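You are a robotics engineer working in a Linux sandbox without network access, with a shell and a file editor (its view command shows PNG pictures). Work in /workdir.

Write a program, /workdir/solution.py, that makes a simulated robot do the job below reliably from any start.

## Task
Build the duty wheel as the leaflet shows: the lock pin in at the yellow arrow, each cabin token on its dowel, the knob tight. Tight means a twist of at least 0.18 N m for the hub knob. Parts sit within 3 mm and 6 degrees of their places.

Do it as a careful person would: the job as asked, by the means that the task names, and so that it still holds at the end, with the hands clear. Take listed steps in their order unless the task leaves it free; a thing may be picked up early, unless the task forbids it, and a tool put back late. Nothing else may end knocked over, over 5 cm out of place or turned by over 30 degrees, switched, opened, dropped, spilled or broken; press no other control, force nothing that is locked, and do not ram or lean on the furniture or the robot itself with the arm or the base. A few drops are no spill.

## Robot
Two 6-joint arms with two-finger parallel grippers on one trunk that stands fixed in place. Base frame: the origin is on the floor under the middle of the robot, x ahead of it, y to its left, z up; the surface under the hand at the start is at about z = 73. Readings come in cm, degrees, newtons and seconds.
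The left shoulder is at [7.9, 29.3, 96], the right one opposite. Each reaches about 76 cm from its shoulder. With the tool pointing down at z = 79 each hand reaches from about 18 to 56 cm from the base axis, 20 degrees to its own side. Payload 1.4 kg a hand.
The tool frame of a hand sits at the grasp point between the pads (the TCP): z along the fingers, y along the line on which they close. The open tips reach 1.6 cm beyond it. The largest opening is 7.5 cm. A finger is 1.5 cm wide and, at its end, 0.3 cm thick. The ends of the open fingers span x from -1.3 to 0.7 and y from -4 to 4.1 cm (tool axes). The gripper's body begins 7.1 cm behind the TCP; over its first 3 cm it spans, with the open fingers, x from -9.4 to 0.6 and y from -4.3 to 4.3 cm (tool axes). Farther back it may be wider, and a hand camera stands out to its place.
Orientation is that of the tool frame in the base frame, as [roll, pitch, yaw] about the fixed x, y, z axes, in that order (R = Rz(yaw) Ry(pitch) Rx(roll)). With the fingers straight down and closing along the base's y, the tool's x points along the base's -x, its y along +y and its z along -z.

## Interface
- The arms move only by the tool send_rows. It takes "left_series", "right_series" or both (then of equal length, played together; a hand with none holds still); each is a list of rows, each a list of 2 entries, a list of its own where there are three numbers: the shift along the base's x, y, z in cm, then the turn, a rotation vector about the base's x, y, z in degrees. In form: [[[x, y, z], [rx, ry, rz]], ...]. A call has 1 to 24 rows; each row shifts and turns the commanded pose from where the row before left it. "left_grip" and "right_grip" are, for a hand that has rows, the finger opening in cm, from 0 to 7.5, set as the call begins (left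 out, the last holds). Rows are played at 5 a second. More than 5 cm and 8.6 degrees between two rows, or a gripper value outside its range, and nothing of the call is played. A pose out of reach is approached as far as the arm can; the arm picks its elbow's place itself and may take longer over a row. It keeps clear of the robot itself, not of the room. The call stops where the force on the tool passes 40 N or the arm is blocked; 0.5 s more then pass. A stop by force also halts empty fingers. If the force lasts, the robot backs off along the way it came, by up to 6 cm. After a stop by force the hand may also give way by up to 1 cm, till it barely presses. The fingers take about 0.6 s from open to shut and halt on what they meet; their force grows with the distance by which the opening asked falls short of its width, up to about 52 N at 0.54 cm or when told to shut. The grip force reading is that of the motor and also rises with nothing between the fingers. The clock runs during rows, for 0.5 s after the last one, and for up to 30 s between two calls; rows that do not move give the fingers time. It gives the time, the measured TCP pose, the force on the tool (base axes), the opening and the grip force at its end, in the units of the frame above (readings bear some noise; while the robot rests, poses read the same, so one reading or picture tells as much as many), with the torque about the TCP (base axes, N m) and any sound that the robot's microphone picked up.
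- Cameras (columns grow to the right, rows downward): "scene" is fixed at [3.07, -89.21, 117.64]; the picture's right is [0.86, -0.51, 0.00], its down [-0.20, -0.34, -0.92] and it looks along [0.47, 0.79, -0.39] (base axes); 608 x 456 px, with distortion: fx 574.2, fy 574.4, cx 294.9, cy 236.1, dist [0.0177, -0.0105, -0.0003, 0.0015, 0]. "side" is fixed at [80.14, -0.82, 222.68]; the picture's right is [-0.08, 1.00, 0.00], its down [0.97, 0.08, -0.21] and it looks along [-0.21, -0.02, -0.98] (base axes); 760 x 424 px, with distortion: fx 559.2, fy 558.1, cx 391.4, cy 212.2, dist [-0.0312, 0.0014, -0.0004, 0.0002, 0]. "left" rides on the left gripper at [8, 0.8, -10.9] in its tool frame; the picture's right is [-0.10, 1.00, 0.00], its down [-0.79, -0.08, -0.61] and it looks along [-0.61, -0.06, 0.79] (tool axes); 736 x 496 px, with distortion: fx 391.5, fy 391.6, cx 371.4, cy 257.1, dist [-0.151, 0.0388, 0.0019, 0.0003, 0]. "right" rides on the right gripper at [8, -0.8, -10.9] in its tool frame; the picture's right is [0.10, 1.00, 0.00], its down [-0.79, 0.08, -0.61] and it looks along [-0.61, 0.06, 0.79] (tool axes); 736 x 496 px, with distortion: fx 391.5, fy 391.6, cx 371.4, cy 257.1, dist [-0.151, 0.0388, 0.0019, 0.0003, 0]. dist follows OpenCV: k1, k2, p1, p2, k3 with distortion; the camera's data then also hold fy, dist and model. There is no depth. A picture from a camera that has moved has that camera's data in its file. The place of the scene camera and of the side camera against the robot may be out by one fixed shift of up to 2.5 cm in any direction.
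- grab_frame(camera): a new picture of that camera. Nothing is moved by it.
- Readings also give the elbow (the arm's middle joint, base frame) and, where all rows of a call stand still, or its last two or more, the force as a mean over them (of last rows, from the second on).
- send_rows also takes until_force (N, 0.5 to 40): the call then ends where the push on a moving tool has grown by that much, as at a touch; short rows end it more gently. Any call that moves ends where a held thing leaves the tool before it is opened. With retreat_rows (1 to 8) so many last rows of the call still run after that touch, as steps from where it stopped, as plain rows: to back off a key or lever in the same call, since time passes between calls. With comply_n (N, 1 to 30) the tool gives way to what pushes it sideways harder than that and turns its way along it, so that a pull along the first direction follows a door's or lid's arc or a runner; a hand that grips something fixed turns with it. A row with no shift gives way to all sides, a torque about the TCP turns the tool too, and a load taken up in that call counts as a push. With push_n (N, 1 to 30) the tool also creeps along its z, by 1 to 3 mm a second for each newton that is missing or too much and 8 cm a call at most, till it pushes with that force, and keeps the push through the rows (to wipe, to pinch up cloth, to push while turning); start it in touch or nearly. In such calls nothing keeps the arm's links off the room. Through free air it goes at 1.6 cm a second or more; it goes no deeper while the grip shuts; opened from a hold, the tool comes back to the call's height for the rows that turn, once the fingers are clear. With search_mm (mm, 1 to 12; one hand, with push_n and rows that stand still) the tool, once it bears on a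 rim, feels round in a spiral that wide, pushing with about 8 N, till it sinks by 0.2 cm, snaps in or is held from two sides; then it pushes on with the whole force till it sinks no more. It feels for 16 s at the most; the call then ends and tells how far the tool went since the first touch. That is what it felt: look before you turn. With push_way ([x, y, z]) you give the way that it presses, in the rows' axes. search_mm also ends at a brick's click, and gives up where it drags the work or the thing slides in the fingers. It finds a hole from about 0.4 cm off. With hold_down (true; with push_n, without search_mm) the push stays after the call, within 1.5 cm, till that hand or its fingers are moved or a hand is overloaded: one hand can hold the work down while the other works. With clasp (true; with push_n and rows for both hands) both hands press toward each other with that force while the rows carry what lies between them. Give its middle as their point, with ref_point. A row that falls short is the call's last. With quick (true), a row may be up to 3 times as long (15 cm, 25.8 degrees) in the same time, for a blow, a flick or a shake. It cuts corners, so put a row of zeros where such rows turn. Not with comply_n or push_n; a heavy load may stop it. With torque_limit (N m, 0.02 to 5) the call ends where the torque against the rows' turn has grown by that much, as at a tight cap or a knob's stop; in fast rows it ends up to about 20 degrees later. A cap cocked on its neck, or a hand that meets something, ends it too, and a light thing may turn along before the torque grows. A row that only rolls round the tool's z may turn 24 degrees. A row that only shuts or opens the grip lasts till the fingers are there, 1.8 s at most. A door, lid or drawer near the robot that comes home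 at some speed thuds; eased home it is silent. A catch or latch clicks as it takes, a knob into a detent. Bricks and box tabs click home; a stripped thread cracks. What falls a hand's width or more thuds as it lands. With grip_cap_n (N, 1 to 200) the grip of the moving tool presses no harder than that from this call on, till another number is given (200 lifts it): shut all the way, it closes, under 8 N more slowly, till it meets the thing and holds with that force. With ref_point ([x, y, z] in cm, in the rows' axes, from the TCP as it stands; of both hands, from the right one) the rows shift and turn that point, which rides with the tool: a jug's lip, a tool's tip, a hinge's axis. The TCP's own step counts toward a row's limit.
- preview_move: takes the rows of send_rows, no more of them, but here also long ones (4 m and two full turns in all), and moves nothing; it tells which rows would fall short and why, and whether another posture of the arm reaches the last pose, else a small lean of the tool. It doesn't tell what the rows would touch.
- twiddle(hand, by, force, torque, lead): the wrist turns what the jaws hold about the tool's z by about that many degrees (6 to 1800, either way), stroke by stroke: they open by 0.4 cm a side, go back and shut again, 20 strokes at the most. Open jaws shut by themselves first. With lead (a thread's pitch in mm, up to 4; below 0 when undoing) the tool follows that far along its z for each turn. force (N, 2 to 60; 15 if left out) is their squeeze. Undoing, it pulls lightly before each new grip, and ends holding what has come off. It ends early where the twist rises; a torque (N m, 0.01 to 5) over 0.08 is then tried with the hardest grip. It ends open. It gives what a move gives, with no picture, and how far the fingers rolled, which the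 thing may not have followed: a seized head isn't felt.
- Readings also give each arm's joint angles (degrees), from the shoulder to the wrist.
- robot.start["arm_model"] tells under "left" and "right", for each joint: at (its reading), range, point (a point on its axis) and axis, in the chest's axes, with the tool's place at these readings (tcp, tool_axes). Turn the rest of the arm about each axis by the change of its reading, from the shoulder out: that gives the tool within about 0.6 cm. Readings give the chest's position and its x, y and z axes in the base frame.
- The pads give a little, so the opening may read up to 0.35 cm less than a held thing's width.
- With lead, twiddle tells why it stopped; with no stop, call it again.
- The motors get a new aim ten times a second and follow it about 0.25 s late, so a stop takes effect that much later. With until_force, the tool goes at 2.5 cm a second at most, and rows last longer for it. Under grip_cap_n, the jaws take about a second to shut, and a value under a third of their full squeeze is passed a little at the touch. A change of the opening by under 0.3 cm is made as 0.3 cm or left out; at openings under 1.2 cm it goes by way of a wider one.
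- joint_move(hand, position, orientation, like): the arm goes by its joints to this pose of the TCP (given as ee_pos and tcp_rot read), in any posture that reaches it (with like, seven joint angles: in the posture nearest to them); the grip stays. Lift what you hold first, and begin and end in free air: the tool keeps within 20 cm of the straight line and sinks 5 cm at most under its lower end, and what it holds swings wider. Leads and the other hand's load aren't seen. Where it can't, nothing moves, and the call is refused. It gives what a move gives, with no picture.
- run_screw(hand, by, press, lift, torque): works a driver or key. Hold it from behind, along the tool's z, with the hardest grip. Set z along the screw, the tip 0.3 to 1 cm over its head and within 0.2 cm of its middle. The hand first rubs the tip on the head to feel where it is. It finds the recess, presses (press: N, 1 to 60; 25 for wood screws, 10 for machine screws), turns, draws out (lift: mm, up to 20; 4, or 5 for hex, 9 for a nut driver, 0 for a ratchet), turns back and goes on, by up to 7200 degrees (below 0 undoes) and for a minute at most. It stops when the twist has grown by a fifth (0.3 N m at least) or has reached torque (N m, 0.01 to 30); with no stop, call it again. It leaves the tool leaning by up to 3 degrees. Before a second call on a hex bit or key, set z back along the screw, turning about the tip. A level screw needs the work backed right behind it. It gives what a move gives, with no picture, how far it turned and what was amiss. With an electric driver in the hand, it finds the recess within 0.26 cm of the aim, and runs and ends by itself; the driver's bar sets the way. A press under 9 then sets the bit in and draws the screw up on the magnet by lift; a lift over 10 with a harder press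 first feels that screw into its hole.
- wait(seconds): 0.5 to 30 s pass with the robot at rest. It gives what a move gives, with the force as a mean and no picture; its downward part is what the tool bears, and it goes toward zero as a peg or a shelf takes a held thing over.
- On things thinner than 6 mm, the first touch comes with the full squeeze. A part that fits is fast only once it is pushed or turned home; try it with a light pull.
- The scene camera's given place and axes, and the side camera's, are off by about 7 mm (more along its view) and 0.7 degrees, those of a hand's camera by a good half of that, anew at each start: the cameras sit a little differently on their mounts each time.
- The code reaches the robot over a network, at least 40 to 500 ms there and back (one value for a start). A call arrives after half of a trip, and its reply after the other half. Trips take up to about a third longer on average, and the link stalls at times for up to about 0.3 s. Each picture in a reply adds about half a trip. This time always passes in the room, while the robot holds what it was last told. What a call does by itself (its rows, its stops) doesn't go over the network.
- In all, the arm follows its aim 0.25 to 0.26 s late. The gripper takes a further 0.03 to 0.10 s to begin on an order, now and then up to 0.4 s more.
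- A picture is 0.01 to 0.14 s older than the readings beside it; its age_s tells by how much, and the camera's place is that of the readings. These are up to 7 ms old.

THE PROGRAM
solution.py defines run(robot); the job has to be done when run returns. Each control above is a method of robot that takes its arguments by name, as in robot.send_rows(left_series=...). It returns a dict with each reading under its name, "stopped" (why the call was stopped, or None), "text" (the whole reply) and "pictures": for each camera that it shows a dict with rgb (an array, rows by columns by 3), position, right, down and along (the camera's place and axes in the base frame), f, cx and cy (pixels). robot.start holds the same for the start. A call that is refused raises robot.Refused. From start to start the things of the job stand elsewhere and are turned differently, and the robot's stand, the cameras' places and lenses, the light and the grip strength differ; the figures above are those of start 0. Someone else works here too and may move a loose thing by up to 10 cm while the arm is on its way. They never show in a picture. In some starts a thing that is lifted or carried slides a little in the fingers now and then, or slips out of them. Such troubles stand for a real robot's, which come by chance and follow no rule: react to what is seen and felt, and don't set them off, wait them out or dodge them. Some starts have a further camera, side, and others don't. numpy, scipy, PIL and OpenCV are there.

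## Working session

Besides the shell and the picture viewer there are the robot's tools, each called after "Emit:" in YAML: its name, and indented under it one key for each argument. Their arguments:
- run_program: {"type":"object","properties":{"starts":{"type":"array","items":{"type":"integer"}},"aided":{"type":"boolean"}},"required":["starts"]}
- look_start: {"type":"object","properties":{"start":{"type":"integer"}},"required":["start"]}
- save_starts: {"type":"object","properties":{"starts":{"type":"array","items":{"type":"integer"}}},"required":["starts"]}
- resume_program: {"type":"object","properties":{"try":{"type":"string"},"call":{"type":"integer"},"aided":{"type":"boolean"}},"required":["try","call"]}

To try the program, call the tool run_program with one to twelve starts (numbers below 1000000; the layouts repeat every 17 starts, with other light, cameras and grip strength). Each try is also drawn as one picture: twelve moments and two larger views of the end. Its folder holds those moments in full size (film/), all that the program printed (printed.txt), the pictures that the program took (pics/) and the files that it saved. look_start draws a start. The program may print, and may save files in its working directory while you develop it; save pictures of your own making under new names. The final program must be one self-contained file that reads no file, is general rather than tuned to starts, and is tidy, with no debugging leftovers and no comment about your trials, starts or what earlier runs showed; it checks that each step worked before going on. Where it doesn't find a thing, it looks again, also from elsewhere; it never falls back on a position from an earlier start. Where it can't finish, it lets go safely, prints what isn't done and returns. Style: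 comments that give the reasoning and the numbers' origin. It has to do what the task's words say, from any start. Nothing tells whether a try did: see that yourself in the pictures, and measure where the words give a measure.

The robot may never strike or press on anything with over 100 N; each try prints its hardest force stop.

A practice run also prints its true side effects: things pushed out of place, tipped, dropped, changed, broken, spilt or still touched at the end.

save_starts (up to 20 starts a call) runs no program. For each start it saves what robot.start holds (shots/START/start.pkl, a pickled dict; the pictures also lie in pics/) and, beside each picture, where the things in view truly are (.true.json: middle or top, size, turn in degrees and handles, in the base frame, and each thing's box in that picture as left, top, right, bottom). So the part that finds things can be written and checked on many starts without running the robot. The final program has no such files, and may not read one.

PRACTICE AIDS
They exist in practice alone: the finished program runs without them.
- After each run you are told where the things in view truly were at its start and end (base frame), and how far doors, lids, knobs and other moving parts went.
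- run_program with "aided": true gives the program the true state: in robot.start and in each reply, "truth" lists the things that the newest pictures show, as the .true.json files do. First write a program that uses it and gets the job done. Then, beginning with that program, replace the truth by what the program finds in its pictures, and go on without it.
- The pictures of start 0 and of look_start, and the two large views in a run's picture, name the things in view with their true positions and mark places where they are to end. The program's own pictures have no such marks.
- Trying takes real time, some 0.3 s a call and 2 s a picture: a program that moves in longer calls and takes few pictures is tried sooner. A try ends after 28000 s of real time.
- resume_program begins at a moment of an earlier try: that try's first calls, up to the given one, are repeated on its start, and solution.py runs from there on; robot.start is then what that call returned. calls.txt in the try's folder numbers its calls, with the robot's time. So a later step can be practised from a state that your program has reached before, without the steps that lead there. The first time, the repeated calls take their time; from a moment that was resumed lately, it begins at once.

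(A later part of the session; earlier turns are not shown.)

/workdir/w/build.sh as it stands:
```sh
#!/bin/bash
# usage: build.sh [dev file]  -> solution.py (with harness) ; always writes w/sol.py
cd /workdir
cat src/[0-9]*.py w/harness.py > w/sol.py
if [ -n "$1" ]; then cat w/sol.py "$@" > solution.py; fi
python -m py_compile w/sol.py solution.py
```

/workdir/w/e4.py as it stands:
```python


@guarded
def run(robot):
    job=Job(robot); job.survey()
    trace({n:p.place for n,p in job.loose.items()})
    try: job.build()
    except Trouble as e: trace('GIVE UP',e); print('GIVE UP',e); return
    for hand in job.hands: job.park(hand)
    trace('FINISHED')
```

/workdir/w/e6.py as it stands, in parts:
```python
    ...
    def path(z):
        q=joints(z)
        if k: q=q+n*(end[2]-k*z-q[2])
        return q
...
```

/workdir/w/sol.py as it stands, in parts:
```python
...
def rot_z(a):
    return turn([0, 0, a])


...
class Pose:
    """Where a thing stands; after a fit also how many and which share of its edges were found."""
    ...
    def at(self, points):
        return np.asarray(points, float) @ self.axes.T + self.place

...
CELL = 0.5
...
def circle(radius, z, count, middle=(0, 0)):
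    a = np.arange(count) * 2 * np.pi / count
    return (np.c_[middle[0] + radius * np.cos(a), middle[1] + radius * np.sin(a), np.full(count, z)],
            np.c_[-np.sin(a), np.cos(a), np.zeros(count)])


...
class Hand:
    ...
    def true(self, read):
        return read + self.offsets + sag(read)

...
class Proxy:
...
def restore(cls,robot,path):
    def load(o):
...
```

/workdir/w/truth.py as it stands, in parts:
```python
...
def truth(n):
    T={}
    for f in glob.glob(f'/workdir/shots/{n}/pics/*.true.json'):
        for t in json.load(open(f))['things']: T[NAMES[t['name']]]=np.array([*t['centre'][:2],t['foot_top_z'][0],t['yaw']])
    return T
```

```bash
cd /workdir && cat w/mock.py w/t38.py w/raw.py w/svy.py w/truth.py w/t30.py
```

```text
"""Crude stand-in for the robot, only for catching logic errors offline."""
import sys,os,runpy,pickle,json,glob,time
import numpy as np, cv2
sys.path.insert(0,'/workdir/w')
import sol as S
from sol import Pose,forward,inverse,turn,turn_of,rot_z,lathe,PROFILE,TOKENS,UP,Rotation,norm,wrap
NAMES={'duty board':'board','spacer ring':'spacer','brass collar':'collar','dowel disc':'disc','lock pin':'pin','hub knob':'knob','pin holder':'holder',**{f'{c} cabin token':c for c in TOKENS}}
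RGB=dict(blue=(35,55,100),yellow=(170,130,15),red=(130,28,18),green=(35,90,38),purple=(75,40,85),orange=(170,75,12),spacer=(38,30,22),knob=(36,30,24),collar=(90,52,8),pin=(140,32,24))
class Refused(Exception): pass
class Mock:
    Refused=Refused
    def __init__(s,n,trouble=0):
        s.rng=np.random.default_rng(n); s.st=pickle.load(open(f'/workdir/shots/{n%17}/start.pkl','rb')); s.P={}; s.t=0; s.trouble=trouble; s.events=[]
        for f in glob.glob(f'/workdir/shots/{n%17}/pics/*.true.json'):
            for t in json.load(open(f))['things']: s.P[NAMES[t['name']]]=Pose([*t['centre'][:2],t['foot_top_z'][0]],rot_z(t['yaw']))
        s.P['board'].place[2]=74.4; s.first={k:Pose(v.place,v.axes) for k,v in s.P.items()}; s.A={}; s.turns=0
        class R: start=s.st
        for h in('left','right'):
            q=S.Hand(R,h).read; s.A[h]=dict(q=q,cmd=forward(h,q),off=s.rng.normal(0,1,6),w=7.5,held=None,lens=S.lens_mount(h)[0]+s.rng.normal(0,.3,3))
        s.start={**s.reply(),'pictures':{c:s.picture(c) for c in('scene','left','right')}}
    def tool(s,h,q=None): return Pose(*forward(h,(s.A[h]['q'] if q is None else q)+s.A[h]['off']))
    def reply(s):
        r=dict(stopped=None,text='',t=s.t)
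        for h,a in s.A.items():
            q=a['q']; g=1 if h=='right' else -1; p,R=forward(h,q)
            r.update({h+'_ee_pos':p.round(2).tolist(),h+'_tcp_rot':Rotation.from_matrix(R).as_euler('xyz',degrees=True).round(1).tolist(),h+'_joint angles':np.round([g*q[0],q[1],0,q[2],q[3],90-g*q[4],-g*q[5]],1).tolist(),
                h+'_grip_width':round(a['w'],2),h+'_grasp_force':35. if a['held'] or a['w']<.1 else 0.,h+'_ft_force':[0,0,0],h+'_wrist_torque':[0,0,getattr(s,'T',0)],h+'_mean force':[0,0,0]})
        return r
    def on(s,n): return norm(s.P[n].place[:2]-s.P['board'].place[:2])<.3 and s.P[n].place[2]<79.4
    def support(s,n,p):
        B=s.P['board']; D=s.P['disc']; d=norm(p[:2]-B.place[:2]); top=74.4+.9*(n!='spacer' and s.on('spacer'))
        if n in TOKENS or n=='pin':
            if norm(p[:2]-D.place[:2])<10:
                for peg in ([D.at(S.dowel_of(k)) for k in TOKENS] if n!='pin' else [D.at(S.LOCK)]):
                    e=norm(p[:2]-peg[:2]); inside=s.P[n].place[2]<D.place[2]+(1.6 if n!='pin' else .7)
                    if e<.17 or (inside and e<.9):
                        if n!='pin': return D.place[2]+.8,peg
                        return (73.5 if norm(p[:2]-B.at(S.LOCK)[:2])<.3 else 74.4),peg
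                    if e<2.3 and n!='pin': return D.place[2]+1.68,None
                return D.place[2]+.8,None
        elif d<.16 or (s.P[n].place[2]<79.35 and d<.9):
            z=dict(spacer=74.4,disc=top,collar=77.7,knob=max(79.2-.125*s.turns/360,78.5))[n]; return z,B.place
        elif d<PROFILE[n][0][0]+.3: return 79.45,None
        return (74.4 if np.abs(B.local(p)[:2]).max()<15 else 73.),None
    def gap(s,h,q):
        a=s.A[h]; T=s.tool(h,q); g=T.at(S.FINGER[3]*[1,0,1])[2]-73
        if a['held']:
            n,H=a['held']; p=T.at(H.place); g=min(g,p[2]-s.support(n,p)[0])
        return g
    def step(s,h):
        a=s.A[h]; qc=inverse(h,*a['cmd'])
        if qc is None: s.events.append('out of reach'); return
        e=qc-a['q']; d=np.where(e>0,S.FRICTION[1],S.FRICTION[-1])*s.rng.normal(1,.04,6)
        m=np.sign(e)*np.maximum(np.abs(e)-d,0); q=a['q']+m*np.where(np.abs(m)>1,.9,.6); g0=s.gap(h,a['q'])
        for _ in range(3):
            g=s.gap(h,q)
            if g>=min(g0,0)-1e-3 or g<-3: break
            J=S.jacobian(h,q+a['off'],S.TIP); q=q+np.linalg.solve(J+1e-6*np.eye(6),[0,0,min(g0,0)-g,0,0,0])
        a['q']=q
        if a['w']<.1 and not a['held']:
            tip=s.tool(h).at(S.TIP); old=a.get('tip',tip); a['tip']=tip
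            for n in TOKENS+['spacer','collar','knob']:
                if norm(old[:2]-s.P[n].place[:2])<PROFILE[n][0][0] and tip[2]<s.P[n].place[2]+S.HEIGHT[n]: s.P[n].place[:2]+=(tip-old)[:2]
        if a['held']:
            n,H=a['held']; new=s.tool(h)*H
            if n=='knob' and s.on('knob'):
                dy=wrap(s.P[n].yaw-new.yaw)
                if s.turns+dy>2000 and dy>0: s.events.append('knob tight'); s.T=.45; a['held']=(n,s.tool(h).inverse()*Pose(new.place,s.P[n].axes)); return
                s.turns+=dy
                if s.turns>60: new.place[:2]=s.P['board'].place[:2]
            s.P[n]=new
            if s.trouble and new.place[2]>77 and not s.on(n) and s.rng.random()<.002*s.trouble:
                if s.rng.random()<.4: s.events.append('drop '+n); s.drop(h); a['w']=0
                else: s.events.append('slip '+n); H.place+=s.rng.normal(0,.25,3)*[1,0,1]
    def drop(s,h):
        n,_=s.A[h]['held']; s.A[h]['held']=None; p=s.P[n].place.copy(); z,peg=s.support(n,p)
        if peg is not None: p[:2]=peg[:2]
        s.P[n]=Pose([*p[:2],z],rot_z(s.P[n].yaw))
    def grip(s,h,w):
        a=s.A[h]; T=s.tool(h)
        if a['held']:
            if w>a['w']+.1: s.drop(h); a['w']=w
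            return
        for n,P in s.P.items():
            if n in('board','holder'): continue
            W=S.Grasp.SIZES[n][0]; lo,hi={'disc':(.8,2.4),'pin':(2.6,5.5)}.get(n,(0,PROFILE[n][-1][1])); tip=T.at(S.TIP); c=T.local([*P.place[:2],tip[2]])
            if w<W<a['w']+.1 and abs(c[0])<1 and abs(c[2]-1.6)<1 and abs(c[1])<(a['w']-W)/2+.15 and lo-.1<tip[2]-P.place[2]<hi+.2:
                H=T.inverse()*P; H.place[1]-=c[1]; a['held']=(n,H); a['w']=W-.1; s.P[n]=T*H; return
        a['w']=w
    def send_rows(s,**k):
        for h in s.A:
            rows=k.get(h+'_series')
            if rows is None: continue
            if not 1<=len(rows)<=24 or any(norm(r[0])>5 or norm(r[1])>8.6 for r in rows): raise Refused('rows')
            if h+'_grip' in k: s.grip(h,k[h+'_grip'])
            a=s.A[h]
            for d,w in rows: a['cmd']=(a['cmd'][0]+d,turn(w)@a['cmd'][1]); s.step(h)
            s.step(h); s.step(h); s.step(h); n=len(rows)
        s.t+=n/5+.8
        return s.reply()
    def joint_move(s,hand,position,orientation,like=None):
        s.A[hand]['cmd']=(np.array(position),Rotation.from_euler('xyz',orientation,degrees=True).as_matrix()); s.step(hand); return s.reply()
    def wait(s,seconds): s.t+=seconds; return s.reply()
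    def grab_frame(s,camera): s.t+=.4; return dict(pictures={camera:s.picture(camera)},t=s.t)
    def picture(s,c):
        pic=dict(s.st['pictures'][c]); h,w=pic['rgb'].shape[:2]
        if c=='scene': v=S.View(pic,np.array(pic['position']),np.c_[pic['right'],pic['down'],pic['along']])
        else: T=s.tool(c); v=S.View(pic,T.at(s.A[c]['lens']),T.axes@S.lens_mount(c)[1])
        im=np.zeros((h*2,w*2,3),np.uint8); im[:]=(125,100,65)
        def poly(X,col,hull=True,dense=1):
            X=np.array(X,float)
            if dense>1: X=np.vstack([np.linspace(a,b,dense,endpoint=False) for a,b in zip(X,np.roll(X,-1,0))])
            z=(X-v.place)@v.axes[:,2]; X=X[z>.8]
            if len(X)<3: return
            p=np.int32((v.project(X)*2+.5)*16)
            cv2.fillPoly(im,[cv2.convexHull(p) if hull else p],col,cv2.LINE_8,4)
        B=s.P['board']; F=s.first['board'].place; sq=np.array([[15,15,0],[-15,15,0],[-15,-15,0],[15,-15,0.]]); x=F[0]+21
        poly([[x,F[1]-21,73],[x,F[1]+21,73],[x+14,F[1]+21,99],[x+14,F[1]-21,99]],(190,185,175),False,20)
        for a,b in zip(sq,np.roll(sq,-1,0)): poly(B.at([a,b,b-[0,0,1.4],a-[0,0,1.4]]),(25,38,30),False,30)
        poly(B.at(sq),(45,65,52),False,30); poly(B.at([[0,10.42,0],[1.8,14.38,0],[-1.8,14.38,0]]),(190,145,25))
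        for k in range(6):
            Q=rot_z(60*k); poly(B.at(S.circle(.6,0,16,(Q@S.LOCK)[:2])[0]),(18,22,18))
            if k: poly(B.at(np.array([[.08,10.26,0],[.08,14.6,0],[-.08,14.6,0],[-.08,10.26,0]])@Q.T),(190,180,150))
        items=[]
        def add(X,col,extra=(),bias=0): items.append((norm(X.mean(0)-v.place)+bias,X,col,extra))
        D=s.P['disc']
        if s.on('spacer') and s.P['spacer'].place[2]<74.7: poly(s.P['spacer'].at(lathe(PROFILE['spacer'])),RGB['spacer'])
        top=max([0]+[s.P[n].place[2]+dz-74.4 for n,dz in(('spacer',.9),('disc',2.4),('collar',.8),('knob',2.2)) if s.on(n)])
        def disc():
            for a in range(0,360,5): poly(D.at([rot_z(a+d)@[10,0,z] for d in(0,5) for z in(0,.8)]),(95,85,68))
            poly(D.at(S.circle(10,.8,180)[0]),(205,180,140),False); poly(D.at(S.circle(1.04,.8,24,S.LOCK[:2])[0]),(160,40,30)); poly(D.at(S.circle(.6,.8,24,S.LOCK[:2])[0]),(50,45,35))
            for n in TOKENS: poly(D.at(lathe(S.DOWEL,S.dowel_of(n)[:2])),(160,115,70))
            add(D.at(lathe(S.HUB)),(170,120,72),[(D.at(S.circle(.54,2.4,20)[0]),(40,28,15))],1)
        if D.place[2]<78: disc()
        if top<5. and D.place[2]<78: add(B.at(lathe([(.45,top),(.4,5.05)])),(70,80,65),bias=-1)
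        for n,P in s.P.items():
            if n=='holder': add(P.at([[x,y,z] for x in(-3,3) for y in(-2.5,2.5) for z in(0,3.2)]),(62,32,16),bias=3)
            elif n in RGB and not(n=='spacer' and s.on(n) and P.place[2]<74.7):
                add(P.at(lathe(PROFILE[n])),RGB[n],[(P.at(S.circle(.54,PROFILE[n][-1][1],20)[0]),(20,16,10))] if n in('spacer','collar') else ())
                if n=='pin' and P.place[2]+2.5>(D.place[2]+.8 if norm(P.place[:2]-D.place[:2])<10 else 0): add(P.at(lathe([(.45,max(0,D.place[2]+.8-P.place[2]) if norm(P.place[:2]-D.place[:2])<10 else 0),(.45,2.6)])),(85,72,50),bias=3)
        if D.place[2]>=78:
            for _,X,col,ex in sorted(items,key=lambda i:-i[0]): poly(X,col)
            items.clear(); disc()
        for _,X,col,ex in sorted(items,key=lambda i:-i[0]):
            poly(X,col)
            for e in ex: poly(*e)
        if c!='scene':
            C=np.vstack([S.FINGER[::-1],[[.4,2.6,-4.8],[.4,2.7,-6.5],[.4,-.1,-6.5],[-8,0,-6.5]]])
            for g in(1,-1):
                for idx in([1,2,3,4],[0,1,4,5,8],[0,5,6,7,8,9]): poly(T.at((C+[0,s.A[c]['w']/2,0])*[1,g,1])[idx],(40,38,38))
            im[2*int(v.project(T.at([.4,0,-5.6]))[1]):]=(40,38,38)
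        pic['rgb']=np.uint8((cv2.resize(im,(w,h),interpolation=cv2.INTER_AREA)+s.rng.normal(0,1.5,(h,w,3))).clip(0,255)); return pic
    def report(s):
        B=s.P['board']; bad=[]
        for n in S.ORDER:
            want=np.r_[(S.dowel_of(n) if n in TOKENS else S.LOCK if n=='pin' else np.zeros(3))[:2],S.SEAT[n]]
            if norm(B.local(s.P[n].place)-want)>.3: bad.append(n)
        ev={e:s.events.count(e) for e in s.events}
        return f't={s.t:.0f} not placed: {bad} events {ev}'
if __name__=='__main__':
    tr=int(os.environ.get('TR',0))
    for n in map(int,sys.argv[1:]):
        os.makedirs(f'/tmp/mock/{n}',exist_ok=True); os.chdir(f'/tmp/mock/{n}'); os.system('rm -rf dbg'); m=Mock(n,tr); t=time.time()
        runpy.run_path('/workdir/solution.py')['run'](m); print(n,m.report(),f'real {time.time()-t:.0f}s',flush=True)
import sys; sys.path.insert(0,'/workdir/w')
from svy import *
import sol,time
sol.trace=lambda *a: last.append(a)
E=[]; jobs={}
for n in map(int,sys.argv[1:]):
    last=[]; t=time.time()
    hands,shots=load_shots(f'028_start{n}',n); T=truth(n)
    job=Job(hands[0].robot); job.study([(h,h.view_of(p,q)) for h in job.hands for p,q in shots[h.side]])
    print('==',n,'%.0fs'%(time.time()-t),'board',job.board.place[:2]-T['board'][:2],'%.1f'%wrap(job.board.yaw-T['board'][3]),[a[1] for a in last],*last[-1][2:])
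    print('  ',' '.join(f"{k[:3]}{np.round(v.place-T[k][:3],1)}".replace(' ',',').replace(',,',',').replace('[,','[') for k,v in job.loose.items() if k in T),len(job.loose))
    E+=[v.place-T[k][:3] for k,v in job.loose.items() if k in T]
    sol.checkpoint(job,f'w{n}'); os.replace(f'state_w{n}.pkl',f'/tmp/state_{n}.pkl')
print(np.mean(E,0),np.std(E,0))
import sys,pickle; sys.path.insert(0,'/workdir/w')
from sol import *
def raw(path):
    d=pickle.load(open(path,'rb')); h,w=d['pic']['rgb'].shape[:2]
    v=View(d['pic'],Pose(d['place'],d['axes'])); v.rgb*=d['gain']; v.hidden=np.float32(np.unpackbits(d['hidden'])[:h*w].reshape(h,w)); v.tool=Pose(*d['tool']); v.picture=d['pic']; v.gain=d['gain']
    return v
def crop(v,centre,half,scale,sets=(),gamma=.7):
    c=np.int32(v.project(centre)); x0,y0=max(c[0]-half,0),max(c[1]-half,0)
    im=np.uint8(255*((v.picture['rgb']*v.gain).clip(0,255)/255)**gamma)[y0:y0+2*half,x0:x0+2*half,::-1]
    im=cv2.copyMakeBorder(im,0,2*half-im.shape[0],0,2*half-im.shape[1],cv2.BORDER_CONSTANT)
    im=cv2.resize(im,None,fx=scale,fy=scale,interpolation=cv2.INTER_CUBIC)
    for pts,col in zip(sets,[(0,255,0),(0,0,255),(255,0,255),(255,255,0)]*5):
        for p in (v.project(pts)-[x0,y0]+.5)*scale-.5: cv2.circle(im,(int(round(p[0])),int(round(p[1]))),1,col,-1)
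    return im
import sys,glob,json,pickle; sys.path.insert(0,'/workdir/w')
from sol import *
from truth import truth
def load_shots(run,n):
    st=pickle.load(open(f'/workdir/shots/{n}/start.pkl','rb'))
    class R: start=st
    hands=[Hand(R,'left'),Hand(R,'right')]; shots={'left':[],'right':[]}
    calls=[l.split() for l in open(f'/workdir/runs/{run}/calls.txt')]
    count=sum(c[-1]=='grab_frame' for c in calls[:50])-1
    fs=[f for f in sorted(glob.glob(f'/workdir/runs/{run}/pics/*.json')) if '000_' not in f and 'scene' not in f][:count]
    for f in fs:
        side='left' if 'left' in f else 'right'; p=json.load(open(f)); p['rgb']=cv2.imread(f[:-4]+'png')[:,:,::-1].copy()
        u,_,vt=np.linalg.svd(np.c_[p['right'],p['down'],p['along']]); cam=Pose(p['position'],u@vt)
        tool=cam*lens_mount(side).inverse()
        shots[side].append((p,inverse(SHOULDER[side],tool.place,tool.axes)))
    return hands,shots
if __name__=='__main__':
    out={}
    for n in [34,35,36,39,42,44,45,46,47,48,49,50]:
        hands,shots=load_shots(f'028_start{n}',n); T=truth(n); S=[]
        for hand in hands:
            own=[hand.view_of(p,q) for p,q in shots[hand.side]]
            hand.find_lens([v.picture for v in own]); hand.gain = hand.gain * np.median([table_gain(view) for view in own], axis=0)
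            board=None
            for k,view in enumerate(own):
                view = hand.view_of(view.picture, view.read)
                seen = fit_board(view, board) if board else search_board(view)
                if seen and seen.share > 0.8 and seen.count > 200:
                    board = seen; S.append(dict(side=hand.side,k=k,read=view.read,seen=(view.tool.inverse()*seen).__dict__,spread=seen.spread,count=seen.count,share=seen.share,lens=hand.lens_place))
        out[n]=dict(S=S,T=T); print(n,len(S),[ (s['side'][0],s['k']) for s in S],[h.lens_place-lens_mount(h.side)[0] for h in hands],flush=True)
    pickle.dump(out,open('w/svy.pkl','wb'))
import glob,json,numpy as np
NAMES={'duty board':'board','spacer ring':'spacer','brass collar':'collar','dowel disc':'disc','lock pin':'pin','hub knob':'knob','pin holder':'holder',**{f'{c} cabin token':c for c in ["blue", "yellow", "red", "green", "purple", "orange"]}}
def truth(n):
    T={}
    for f in glob.glob(f'/workdir/shots/{n}/pics/*.true.json'):
        for t in json.load(open(f))['things']: T[NAMES[t['name']]]=np.array([*t['centre'][:2],t['foot_top_z'][0],t['yaw']])
    return T
import sys; sys.path.insert(0,'w')
from sol import *
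def why(g,place,yaw,solids,opening,rise):
    axes=g.axes(yaw)
    low=g.hand.joints_for(g.foot,place,axes)
    if low is None: return 'reach'
    if g.hand.joints_for(g.foot, place + rise * UP, axes) is None: return 'reachup'
    points = (hand_points(opening) - g.foot) @ axes.T + place
    points[:, 2] -= 0.7 * (hand_points(opening)[:, 2] < -4)
    gaps=[s.gap(points) for s in solids]; k=int(np.argmin(gaps))
    if gaps[k]<0.05: return f'solid{k}'
    if points[:,2].min()<TABLE-0.3: return 'table'
    if DECK.gap(Pose(*forward(g.hand.side, low - g.hand.offsets)).at(SHELL)) < 0: return 'deck'
    return 'ok'
for n,name in ((39,'spacer'),(48,'spacer'),(42,'orange'),(49,'orange'),(50,'yellow'),(45,'pin')):
    job=restore(Job,None,f'runs/028_start{n}/state_put_{name}9.pkl')
    start=job.loose[name].place; seat=job.board.at(job.seat(name)); solids=job.solids(name)
    print('==',n,name,start,seat,'offs',[h.offsets for h in job.hands], 'spots',len(job.clear_spots(name)))
    print({k:v.place for k,v in job.loose.items()})
    for label,place in (('take',start),('put',seat)):
        for hand in job.hands:
            out=[]
            for pitch in PITCHES:
                g=Grasp(hand,name,pitch)
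                c=collections.Counter(why(g,place,y,solids,g.opening if label=='take' else g.width+1.1,g.rise if label=='take' else ENTRY[name]-SEAT[name]+2) for y in bearing(hand.side,place)+np.r_[-100:101:10,-15:16:10])
                c.pop('reach',None)
                if c: out.append(f'{pitch}:'+','.join(f'{k}{v if k=="ok" else ""}' for k,v in c.items()))
            print(label,hand.side,' '.join(out))
```

View /workdir/start0/pics/000_side.png

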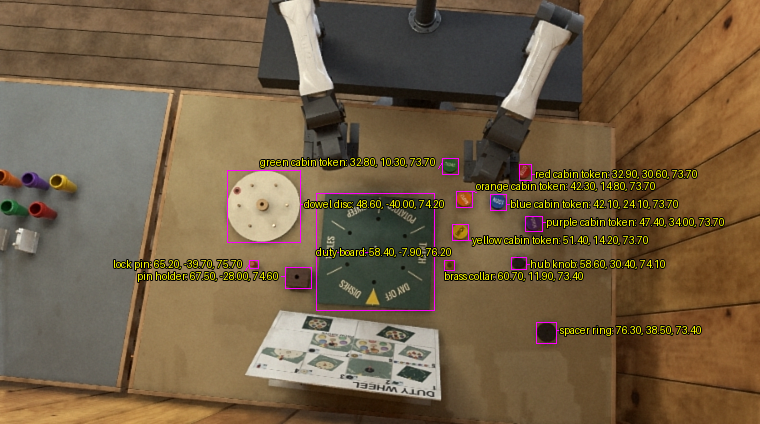

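```bash
cd /workdir && cat w/ed.py && python - <<'E'
import sys; sys.path.insert(0,'w')
from truth import *
np.set_printoptions(precision=1,suppress=True,linewidth=200)
for n in range(17):
    T=truth(n); print(n,' '.join(f"{k[:4]}({v[0]:.0f},{v[1]:.0f})" for k,v in T.items()), 'pinz %.1f'%T['pin'][2] if 'pin' in T else '')
E
python - <<'E'
import json
for t in json.load(open('/workdir/shots/11/pics/000_side.true.json' if __import__('os').path.exists('/workdir/shots/11/pics/000_side.true.json') else '/workdir/shots/11/pics/000_scene.true.json'))['things']:
    if 'pin' in t['name']: print(t)
E
ls /tmp/state_*
```

```text
def edit(p,*pairs):
    s=open(p).read()
    for a,b in pairs:
        if isinstance(a,tuple):
            i=s.index(a[0]); j=s.index(a[1],i) if a[1] else len(s); s=s[:i]+b+s[j:]
        else:
            assert s.count(a)>=1,a
            s=s.replace(a,b)
    open(p,'w').write(s)
0 boar(58,-8) spac(76,38) coll(61,12) disc(49,-40) pin(65,-40) blue(42,24) yell(51,14) red(33,31) gree(33,10) purp(47,34) oran(42,15) knob(59,30) hold(68,-28) pinz 73.0
1 boar(53,3) spac(74,33) coll(32,27) disc(37,-34) pin(55,-27) blue(22,31) yell(47,25) red(43,41) gree(31,12) purp(65,41) oran(55,24) knob(57,49) hold(62,-18) pinz 73.0
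2 boar(52,-6) spac(58,21) coll(65,16) disc(43,-40) pin(62,-23) blue(27,21) yell(49,17) red(25,31) gree(30,12) purp(52,37) oran(39,31) knob(62,37) hold(62,-28) pinz 73.0
3 boar(53,4) spac(28,16) coll(56,34) disc(41,-30) pin(69,-14) blue(33,37) yell(49,25) red(36,50) gree(30,27) purp(51,44) oran(46,36) knob(58,45) hold(62,-18) pinz 73.0
4 boar(52,-11) spac(62,10) coll(41,20) disc(35,-45) pin(69,-30) blue(25,11) yell(49,10) red(42,33) gree(33,4) purp(62,28) oran(56,9) knob(57,21) hold(62,-33) pinz 73.0
5 boar(52,8) spac(72,36) coll(56,36) disc(44,-27) pin(68,-14) blue(42,43) yell(51,28) red(26,45) gree(32,33) purp(56,46) oran(39,33) knob(63,52) hold(62,-18) pinz 73.0
6 boar(46,-5) spac(40,17) coll(67,11) disc(38,-39) pin(65,-17) blue(25,17) yell(50,17) red(29,29) gree(33,17) purp(50,32) oran(57,20) knob(58,35) pinz 73.0
7 boar(48,5) spac(61,30) coll(40,27) disc(28,-30) pin(57,-17) blue(39,38) yell(47,26) red(38,47) gree(26,24) purp(49,49) oran(51,37) knob(56,45) hold(62,-18) pinz 73.0
8 boar(51,-2) spac(56,21) coll(69,25) disc(44,-38) pin(71,-26) blue(23,29) yell(47,20) red(29,36) gree(26,18) purp(40,42) oran(48,31) knob(59,33) hold(62,-23) pinz 73.0
9 boar(52,-2) spac(56,26) coll(67,19) disc(36,-35) pin(60,-26) blue(31,24) yell(46,22) red(21,39) gree(24,5) purp(56,40) oran(43,30) knob(65,27) hold(56,-25) pinz 73.5
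10 boar(52,4) spac(30,30) coll(47,41) disc(41,-27) pin(60,-30) blue(40,33) yell(53,26) red(30,44) gree(27,18) purp(53,43) oran(56,34) knob(65,39) hold(62,-18) pinz 73.0
11 boar(58,-6) spac(33,2) coll(34,9) disc(52,-45) pin(76,-15) blue(43,23) yell(51,15) red(28,32) gree(36,16) purp(60,43) oran(58,20) knob(47,31) hold(68,-28) pinz 73.0
12 boar(49,-0) spac(63,28) coll(60,20) disc(42,-33) pin(61,-26) blue(33,20) yell(52,20) red(26,37) gree(36,31) purp(47,45) oran(51,31) knob(56,39) hold(61,-26) pinz 73.6
13 boar(52,-5) spac(59,24) coll(22,3) disc(49,-45) pin(74,-34) blue(32,17) yell(51,14) red(44,44) gree(39,18) purp(38,28) oran(51,26) knob(63,34) hold(62,-28) pinz 73.0
14 boar(52,-6) spac(65,30) coll(24,8) disc(48,-36) pin(68,-24) blue(38,27) yell(52,15) red(45,36) gree(32,14) purp(55,32) oran(46,24) knob(62,17) hold(62,-28) pinz 73.0
15 boar(51,-11) spac(24,6) coll(42,17) disc(42,-43) pin(70,-16) blue(32,9) yell(63,12) red(36,25) gree(46,10) purp(53,38) oran(55,15) knob(57,22) hold(62,-33) pinz 73.0
16 boar(38,-16) spac(64,0) coll(33,16) disc(45,-51) pin(65,-21) blue(52,26) yell(54,8) red(26,25) gree(33,10) purp(56,37) oran(41,11) knob(69,30) hold(62,-33) pinz 73.0
{'name': 'lock pin', 'centre': [75.7, -14.7, 75.7], 'size': [1.8, 1.8, 5.5], 'yaw': -70.0, 'tilt': 0, 'foot_top_z': [73.0, 78.5], 'box': [456, 154, 465, 163]}
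{'name': 'pin holder', 'centre': [67.5, -28.0, 74.6], 'size': [6.0, 5.0, 3.2], 'yaw': -90.0, 'tilt': 0, 'foot_top_z': [73.0, 76.2], 'box': [482, 188, 510, 212]}
/tmp/state_34.pkl
/tmp/state_35.pkl
/tmp/state_36.pkl
/tmp/state_39.pkl
/tmp/state_42.pkl
/tmp/state_44.pkl
/tmp/state_45.pkl
/tmp/state_46.pkl
/tmp/state_47.pkl
/tmp/state_48.pkl
/tmp/state_49.pkl
/tmp/state_50.pkl
```

```bash
cd /workdir && python - <<'E'
import json,glob
for n in (9,12,2,6):
  for f in glob.glob(f'/workdir/shots/{n}/pics/*.true.json'):
    for t in json.load(open(f))['things']:
        if 'pin' in t['name']: print(n,f[-20:],t)
E
ls runs; grep -l "" runs/028_start46/trace.txt; grep -n "pin" runs/028_start46/trace.txt | head -20
```

```text
9 s/000_side.true.json {'name': 'lock pin', 'centre': [59.5, -26.4, 76.3], 'size': [1.8, 1.8, 5.5], 'yaw': -15.0, 'tilt': 3, 'foot_top_z': [73.5, 79.1], 'box': [241, 243, 251, 253]}
9 s/000_side.true.json {'name': 'pin holder', 'centre': [55.7, -25.1, 74.6], 'size': [6.0, 5.0, 3.2], 'yaw': -69.0, 'tilt': 0, 'foot_top_z': [73.0, 76.2], 'box': [246, 229, 274, 253]}
9 /000_scene.true.json {'name': 'lock pin', 'centre': [59.5, -26.4, 76.3], 'size': [1.8, 1.8, 5.5], 'yaw': -15.0, 'tilt': 3, 'foot_top_z': [73.5, 79.1], 'box': [425, 254, 438, 285]}
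9 /000_scene.true.json {'name': 'pin holder', 'centre': [55.7, -25.1, 74.6], 'size': [6.0, 5.0, 3.2], 'yaw': -69.0, 'tilt': 0, 'foot_top_z': [73.0, 76.2], 'box': [383, 264, 431, 302]}
9 /000_right.true.json {'name': 'lock pin', 'centre': [59.5, -26.4, 76.3], 'size': [1.8, 1.8, 5.5], 'yaw': -15.0, 'tilt': 3, 'foot_top_z': [73.5, 79.1]}
9 /000_right.true.json {'name': 'pin holder', 'centre': [55.7, -25.1, 74.6], 'size': [6.0, 5.0, 3.2], 'yaw': -69.0, 'tilt': 0, 'foot_top_z': [73.0, 76.2], 'box': [193, 291, 204, 303]}
9 s/000_left.true.json {'name': 'lock pin', 'centre': [59.5, -26.4, 76.3], 'size': [1.8, 1.8, 5.5], 'yaw': -15.0, 'tilt': 3, 'foot_top_z': [73.5, 79.1], 'box': [58, 351, 88, 386]}
9 s/000_left.true.json {'name': 'pin holder', 'centre': [55.7, -25.1, 74.6], 'size': [6.0, 5.0, 3.2], 'yaw': -69.0, 'tilt': 0, 'foot_top_z': [73.0, 76.2], 'box': [35, 308, 103, 364]}
12 s/000_side.true.json {'name': 'lock pin', 'centre': [60.8, -25.8, 76.3], 'size': [1.8, 1.8, 5.5], 'yaw': -94.0, 'tilt': 0, 'foot_top_z': [73.6, 79.1], 'box': [280, 142, 288, 151]}
12 s/000_side.true.json {'name': 'pin holder', 'centre': [60.8, -25.8, 74.6], 'size': [6.0, 5.0, 3.2], 'yaw': -94.0, 'tilt': 0, 'foot_top_z': [73.0, 76.2], 'box': [275, 137, 298, 163]}
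12 /000_scene.true.json {'name': 'lock pin', 'centre': [60.8, -25.8, 76.3], 'size': [1.8, 1.8, 5.5], 'yaw': -94.0, 'tilt': 0, 'foot_top_z': [73.6, 79.1], 'box': [445, 270, 459, 293]}
12 /000_scene.true.json {'name': 'pin holder', 'centre': [60.8, -25.8, 74.6], 'size': [6.0, 5.0, 3.2], 'yaw': -94.0, 'tilt': 0, 'foot_top_z': [73.0, 76.2], 'box': [424, 283, 479, 321]}
12 /000_right.true.json {'name': 'lock pin', 'centre': [60.8, -25.8, 76.3], 'size': [1.8, 1.8, 5.5], 'yaw': -94.0, 'tilt': 0, 'foot_top_z': [73.6, 79.1]}
12 /000_right.true.json {'name': 'pin holder', 'centre': [60.8, -25.8, 74.6], 'size': [6.0, 5.0, 3.2], 'yaw': -94.0, 'tilt': 0, 'foot_top_z': [73.0, 76.2]}
12 s/000_left.true.json {'name': 'lock pin', 'centre': [60.8, -25.8, 76.3], 'size': [1.8, 1.8, 5.5], 'yaw': -94.0, 'tilt': 0, 'foot_top_z': [73.6, 79.1], 'box': [79, 343, 103, 369]}
12 s/000_left.true.json {'name': 'pin holder', 'centre': [60.8, -25.8, 74.6], 'size': [6.0, 5.0, 3.2], 'yaw': -94.0, 'tilt': 0, 'foot_top_z': [73.0, 76.2], 'box': [68, 316, 134, 361]}
2 s/000_side.true.json {'name': 'lock pin', 'centre': [62.4, -23.4, 75.7], 'size': [1.8, 1.8, 5.5], 'yaw': -3.0, 'tilt': 0, 'foot_top_z': [73.0, 78.5], 'box': [490, 143, 501, 157]}
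2 s/000_side.true.json {'name': 'pin holder', 'centre': [62.5, -28.0, 74.6], 'size': [6.0, 5.0, 3.2], 'yaw': -90.0, 'tilt': 0, 'foot_top_z': [73.0, 76.2], 'box': [500, 138, 533, 168]}
2 /000_scene.true.json {'name': 'lock pin', 'centre': [62.4, -23.4, 75.7], 'size': [1.8, 1.8, 5.5], 'yaw': -3.0, 'tilt': 0, 'foot_top_z': [73.0, 78.5], 'box': [437, 237, 450, 256]}
2 /000_scene.true.json {'name': 'pin holder', 'centre': [62.5, -28.0, 74.6], 'size': [6.0, 5.0, 3.2], 'yaw': -90.0, 'tilt': 0, 'foot_top_z': [73.0, 76.2], 'box': [435, 252, 488, 289]}
2 /000_right.true.json {'name': 'lock pin', 'centre': [62.4, -23.4, 75.7], 'size': [1.8, 1.8, 5.5], 'yaw': -3.0, 'tilt': 0, 'foot_top_z': [73.0, 78.5], 'box': [265, 327, 282, 364]}
2 /000_right.true.json {'name': 'pin holder', 'centre': [62.5, -28.0, 74.6], 'size': [6.0, 5.0, 3.2], 'yaw': -90.0, 'tilt': 0, 'foot_top_z': [73.0, 76.2], 'box': [234, 315, 268, 359]}
2 s/000_left.true.json {'name': 'lock pin', 'centre': [62.4, -23.4, 75.7], 'size': [1.8, 1.8, 5.5], 'yaw': -3.0, 'tilt': 0, 'foot_top_z': [73.0, 78.5], 'box': [54, 346, 85, 386]}
2 s/000_left.true.json {'name': 'pin holder', 'centre': [62.5, -28.0, 74.6], 'size': [6.0, 5.0, 3.2], 'yaw': -90.0, 'tilt': 0, 'foot_top_z': [73.0, 76.2], 'box': [11, 337, 83, 385]}
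6 s/000_side.true.json {'name': 'lock pin', 'centre': [65.2, -16.8, 75.7], 'size': [1.8, 1.8, 5.5], 'yaw': 39.0, 'tilt': 0, 'foot_top_z': [73.0, 78.5], 'box': [484, 211, 492, 218]}
6 /000_scene.true.json {'name': 'lock pin', 'centre': [65.2, -16.8, 75.7], 'size': [1.8, 1.8, 5.5], 'yaw': 39.0, 'tilt': 0, 'foot_top_z': [73.0, 78.5], 'box': [410, 216, 421, 244]}
6 /000_right.true.json {'name': 'lock pin', 'centre': [65.2, -16.8, 75.7], 'size': [1.8, 1.8, 5.5], 'yaw': 39.0, 'tilt': 0, 'foot_top_z': [73.0, 78.5], 'box': [320, 336, 335, 369]}
6 s/000_left.true.json {'name': 'lock pin', 'centre': [65.2, -16.8, 75.7], 'size': [1.8, 1.8, 5.5], 'yaw': 39.0, 'tilt': 0, 'foot_top_z': [73.0, 78.5]}
002_start0
003_start0
004_start0
005_start0
006_start0
007_start0
007_start3
008_start0
009_start1
009_start12
009_start2
009_start4
009_start7
009_start9
010_start2
010_start7
010_start9
011_start2
011_start7
011_start9
012_start2
012_start7
012_start9
013_start2
013_start7
014_start2
015_start4
015_start7
016_start4
016_start7
017_start7
018_start7
019_start2
020_start4
020_start7
021_start4
021_start7
021_start9
022_start4
023_start4
024_start4
025_start11
026_start17
026_start23
026_start25
027_start25
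028_start34
028_start35
028_start36
028_start39
028_start42
028_start44
028_start45
028_start46
028_start47
028_start48
028_start49
028_start50
030_start34
030_start36
runs/028_start46/trace.txt
2:[50 87s] {'spacer': array([63.72, 28.03, 72.58]), 'disc': array([ 41.86, -33.32,  72.94]), 'pin': array([ 60.89, -26.56,  72.99]), 'blue': array([32.37, 21.13, 72.63]), 'yellow': array([52.58, 20.26, 72.88]), 'red': array([25.52, 37.35, 72.82]), 'green': array([36.14, 31.15, 72.68]), 'purple': array([46.97, 46.1 , 72.84]), 'orange': array([50.96, 31.32, 73.06]), 'collar': array([60.11, 20.18, 72.92]), 'knob': array([56.17, 39.9 , 72.36])}
48:[111 210s] CHECKPOINT put_pin1
49:[111 210s] ===== pin 1.04 right 30 3.59 40.90 None
63:[134 255s] done pin [ 0.14  0.13 -0.12] 0.92 1.00 ray [ 0.45  0.44 -0.78]
```

```bash
cd /workdir && bash w/build.sh w/e4.py && cat > w/t39.py <<'E'
import sys; sys.path.insert(0,'/workdir/w')
from sol import *
from truth import truth
ims=[]
for n in [34,35,36,39,42,44,45,46,47,48,49,50]:
    job=restore(Job,None,f'/tmp/state_{n}.pkl'); T=truth(n)
    im=cv2.cvtColor(np.uint8(job.bare*200),cv2.COLOR_GRAY2BGR)
    im=cv2.resize(im,None,fx=3,fy=3,interpolation=cv2.INTER_NEAREST)
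    px=lambda p:(int((p[0]-10)/CELL*3),int((p[1]+75)/CELL*3))
    if 'holder' in T:
        h=T['holder']; c=Pose(h[:3],rot_z(h[3])).at([[3,2.5,0],[-3,2.5,0],[-3,-2.5,0],[3,-2.5,0]])
        cv2.polylines(im,[np.int32([px(p) for p in c])],True,(0,0,255),1)
    cv2.circle(im,px(T['pin']),5,(0,255,0),1)
    im=im[120:480,150:470]; cv2.putText(im,str(n),(5,20),0,.7,(0,255,255),2); ims.append(im)
cv2.imwrite('w/a.png',np.vstack([np.hstack(ims[i:i+4]) for i in (0,4,8)]))
E
python w/t39.py
```

```text
(no output)
```

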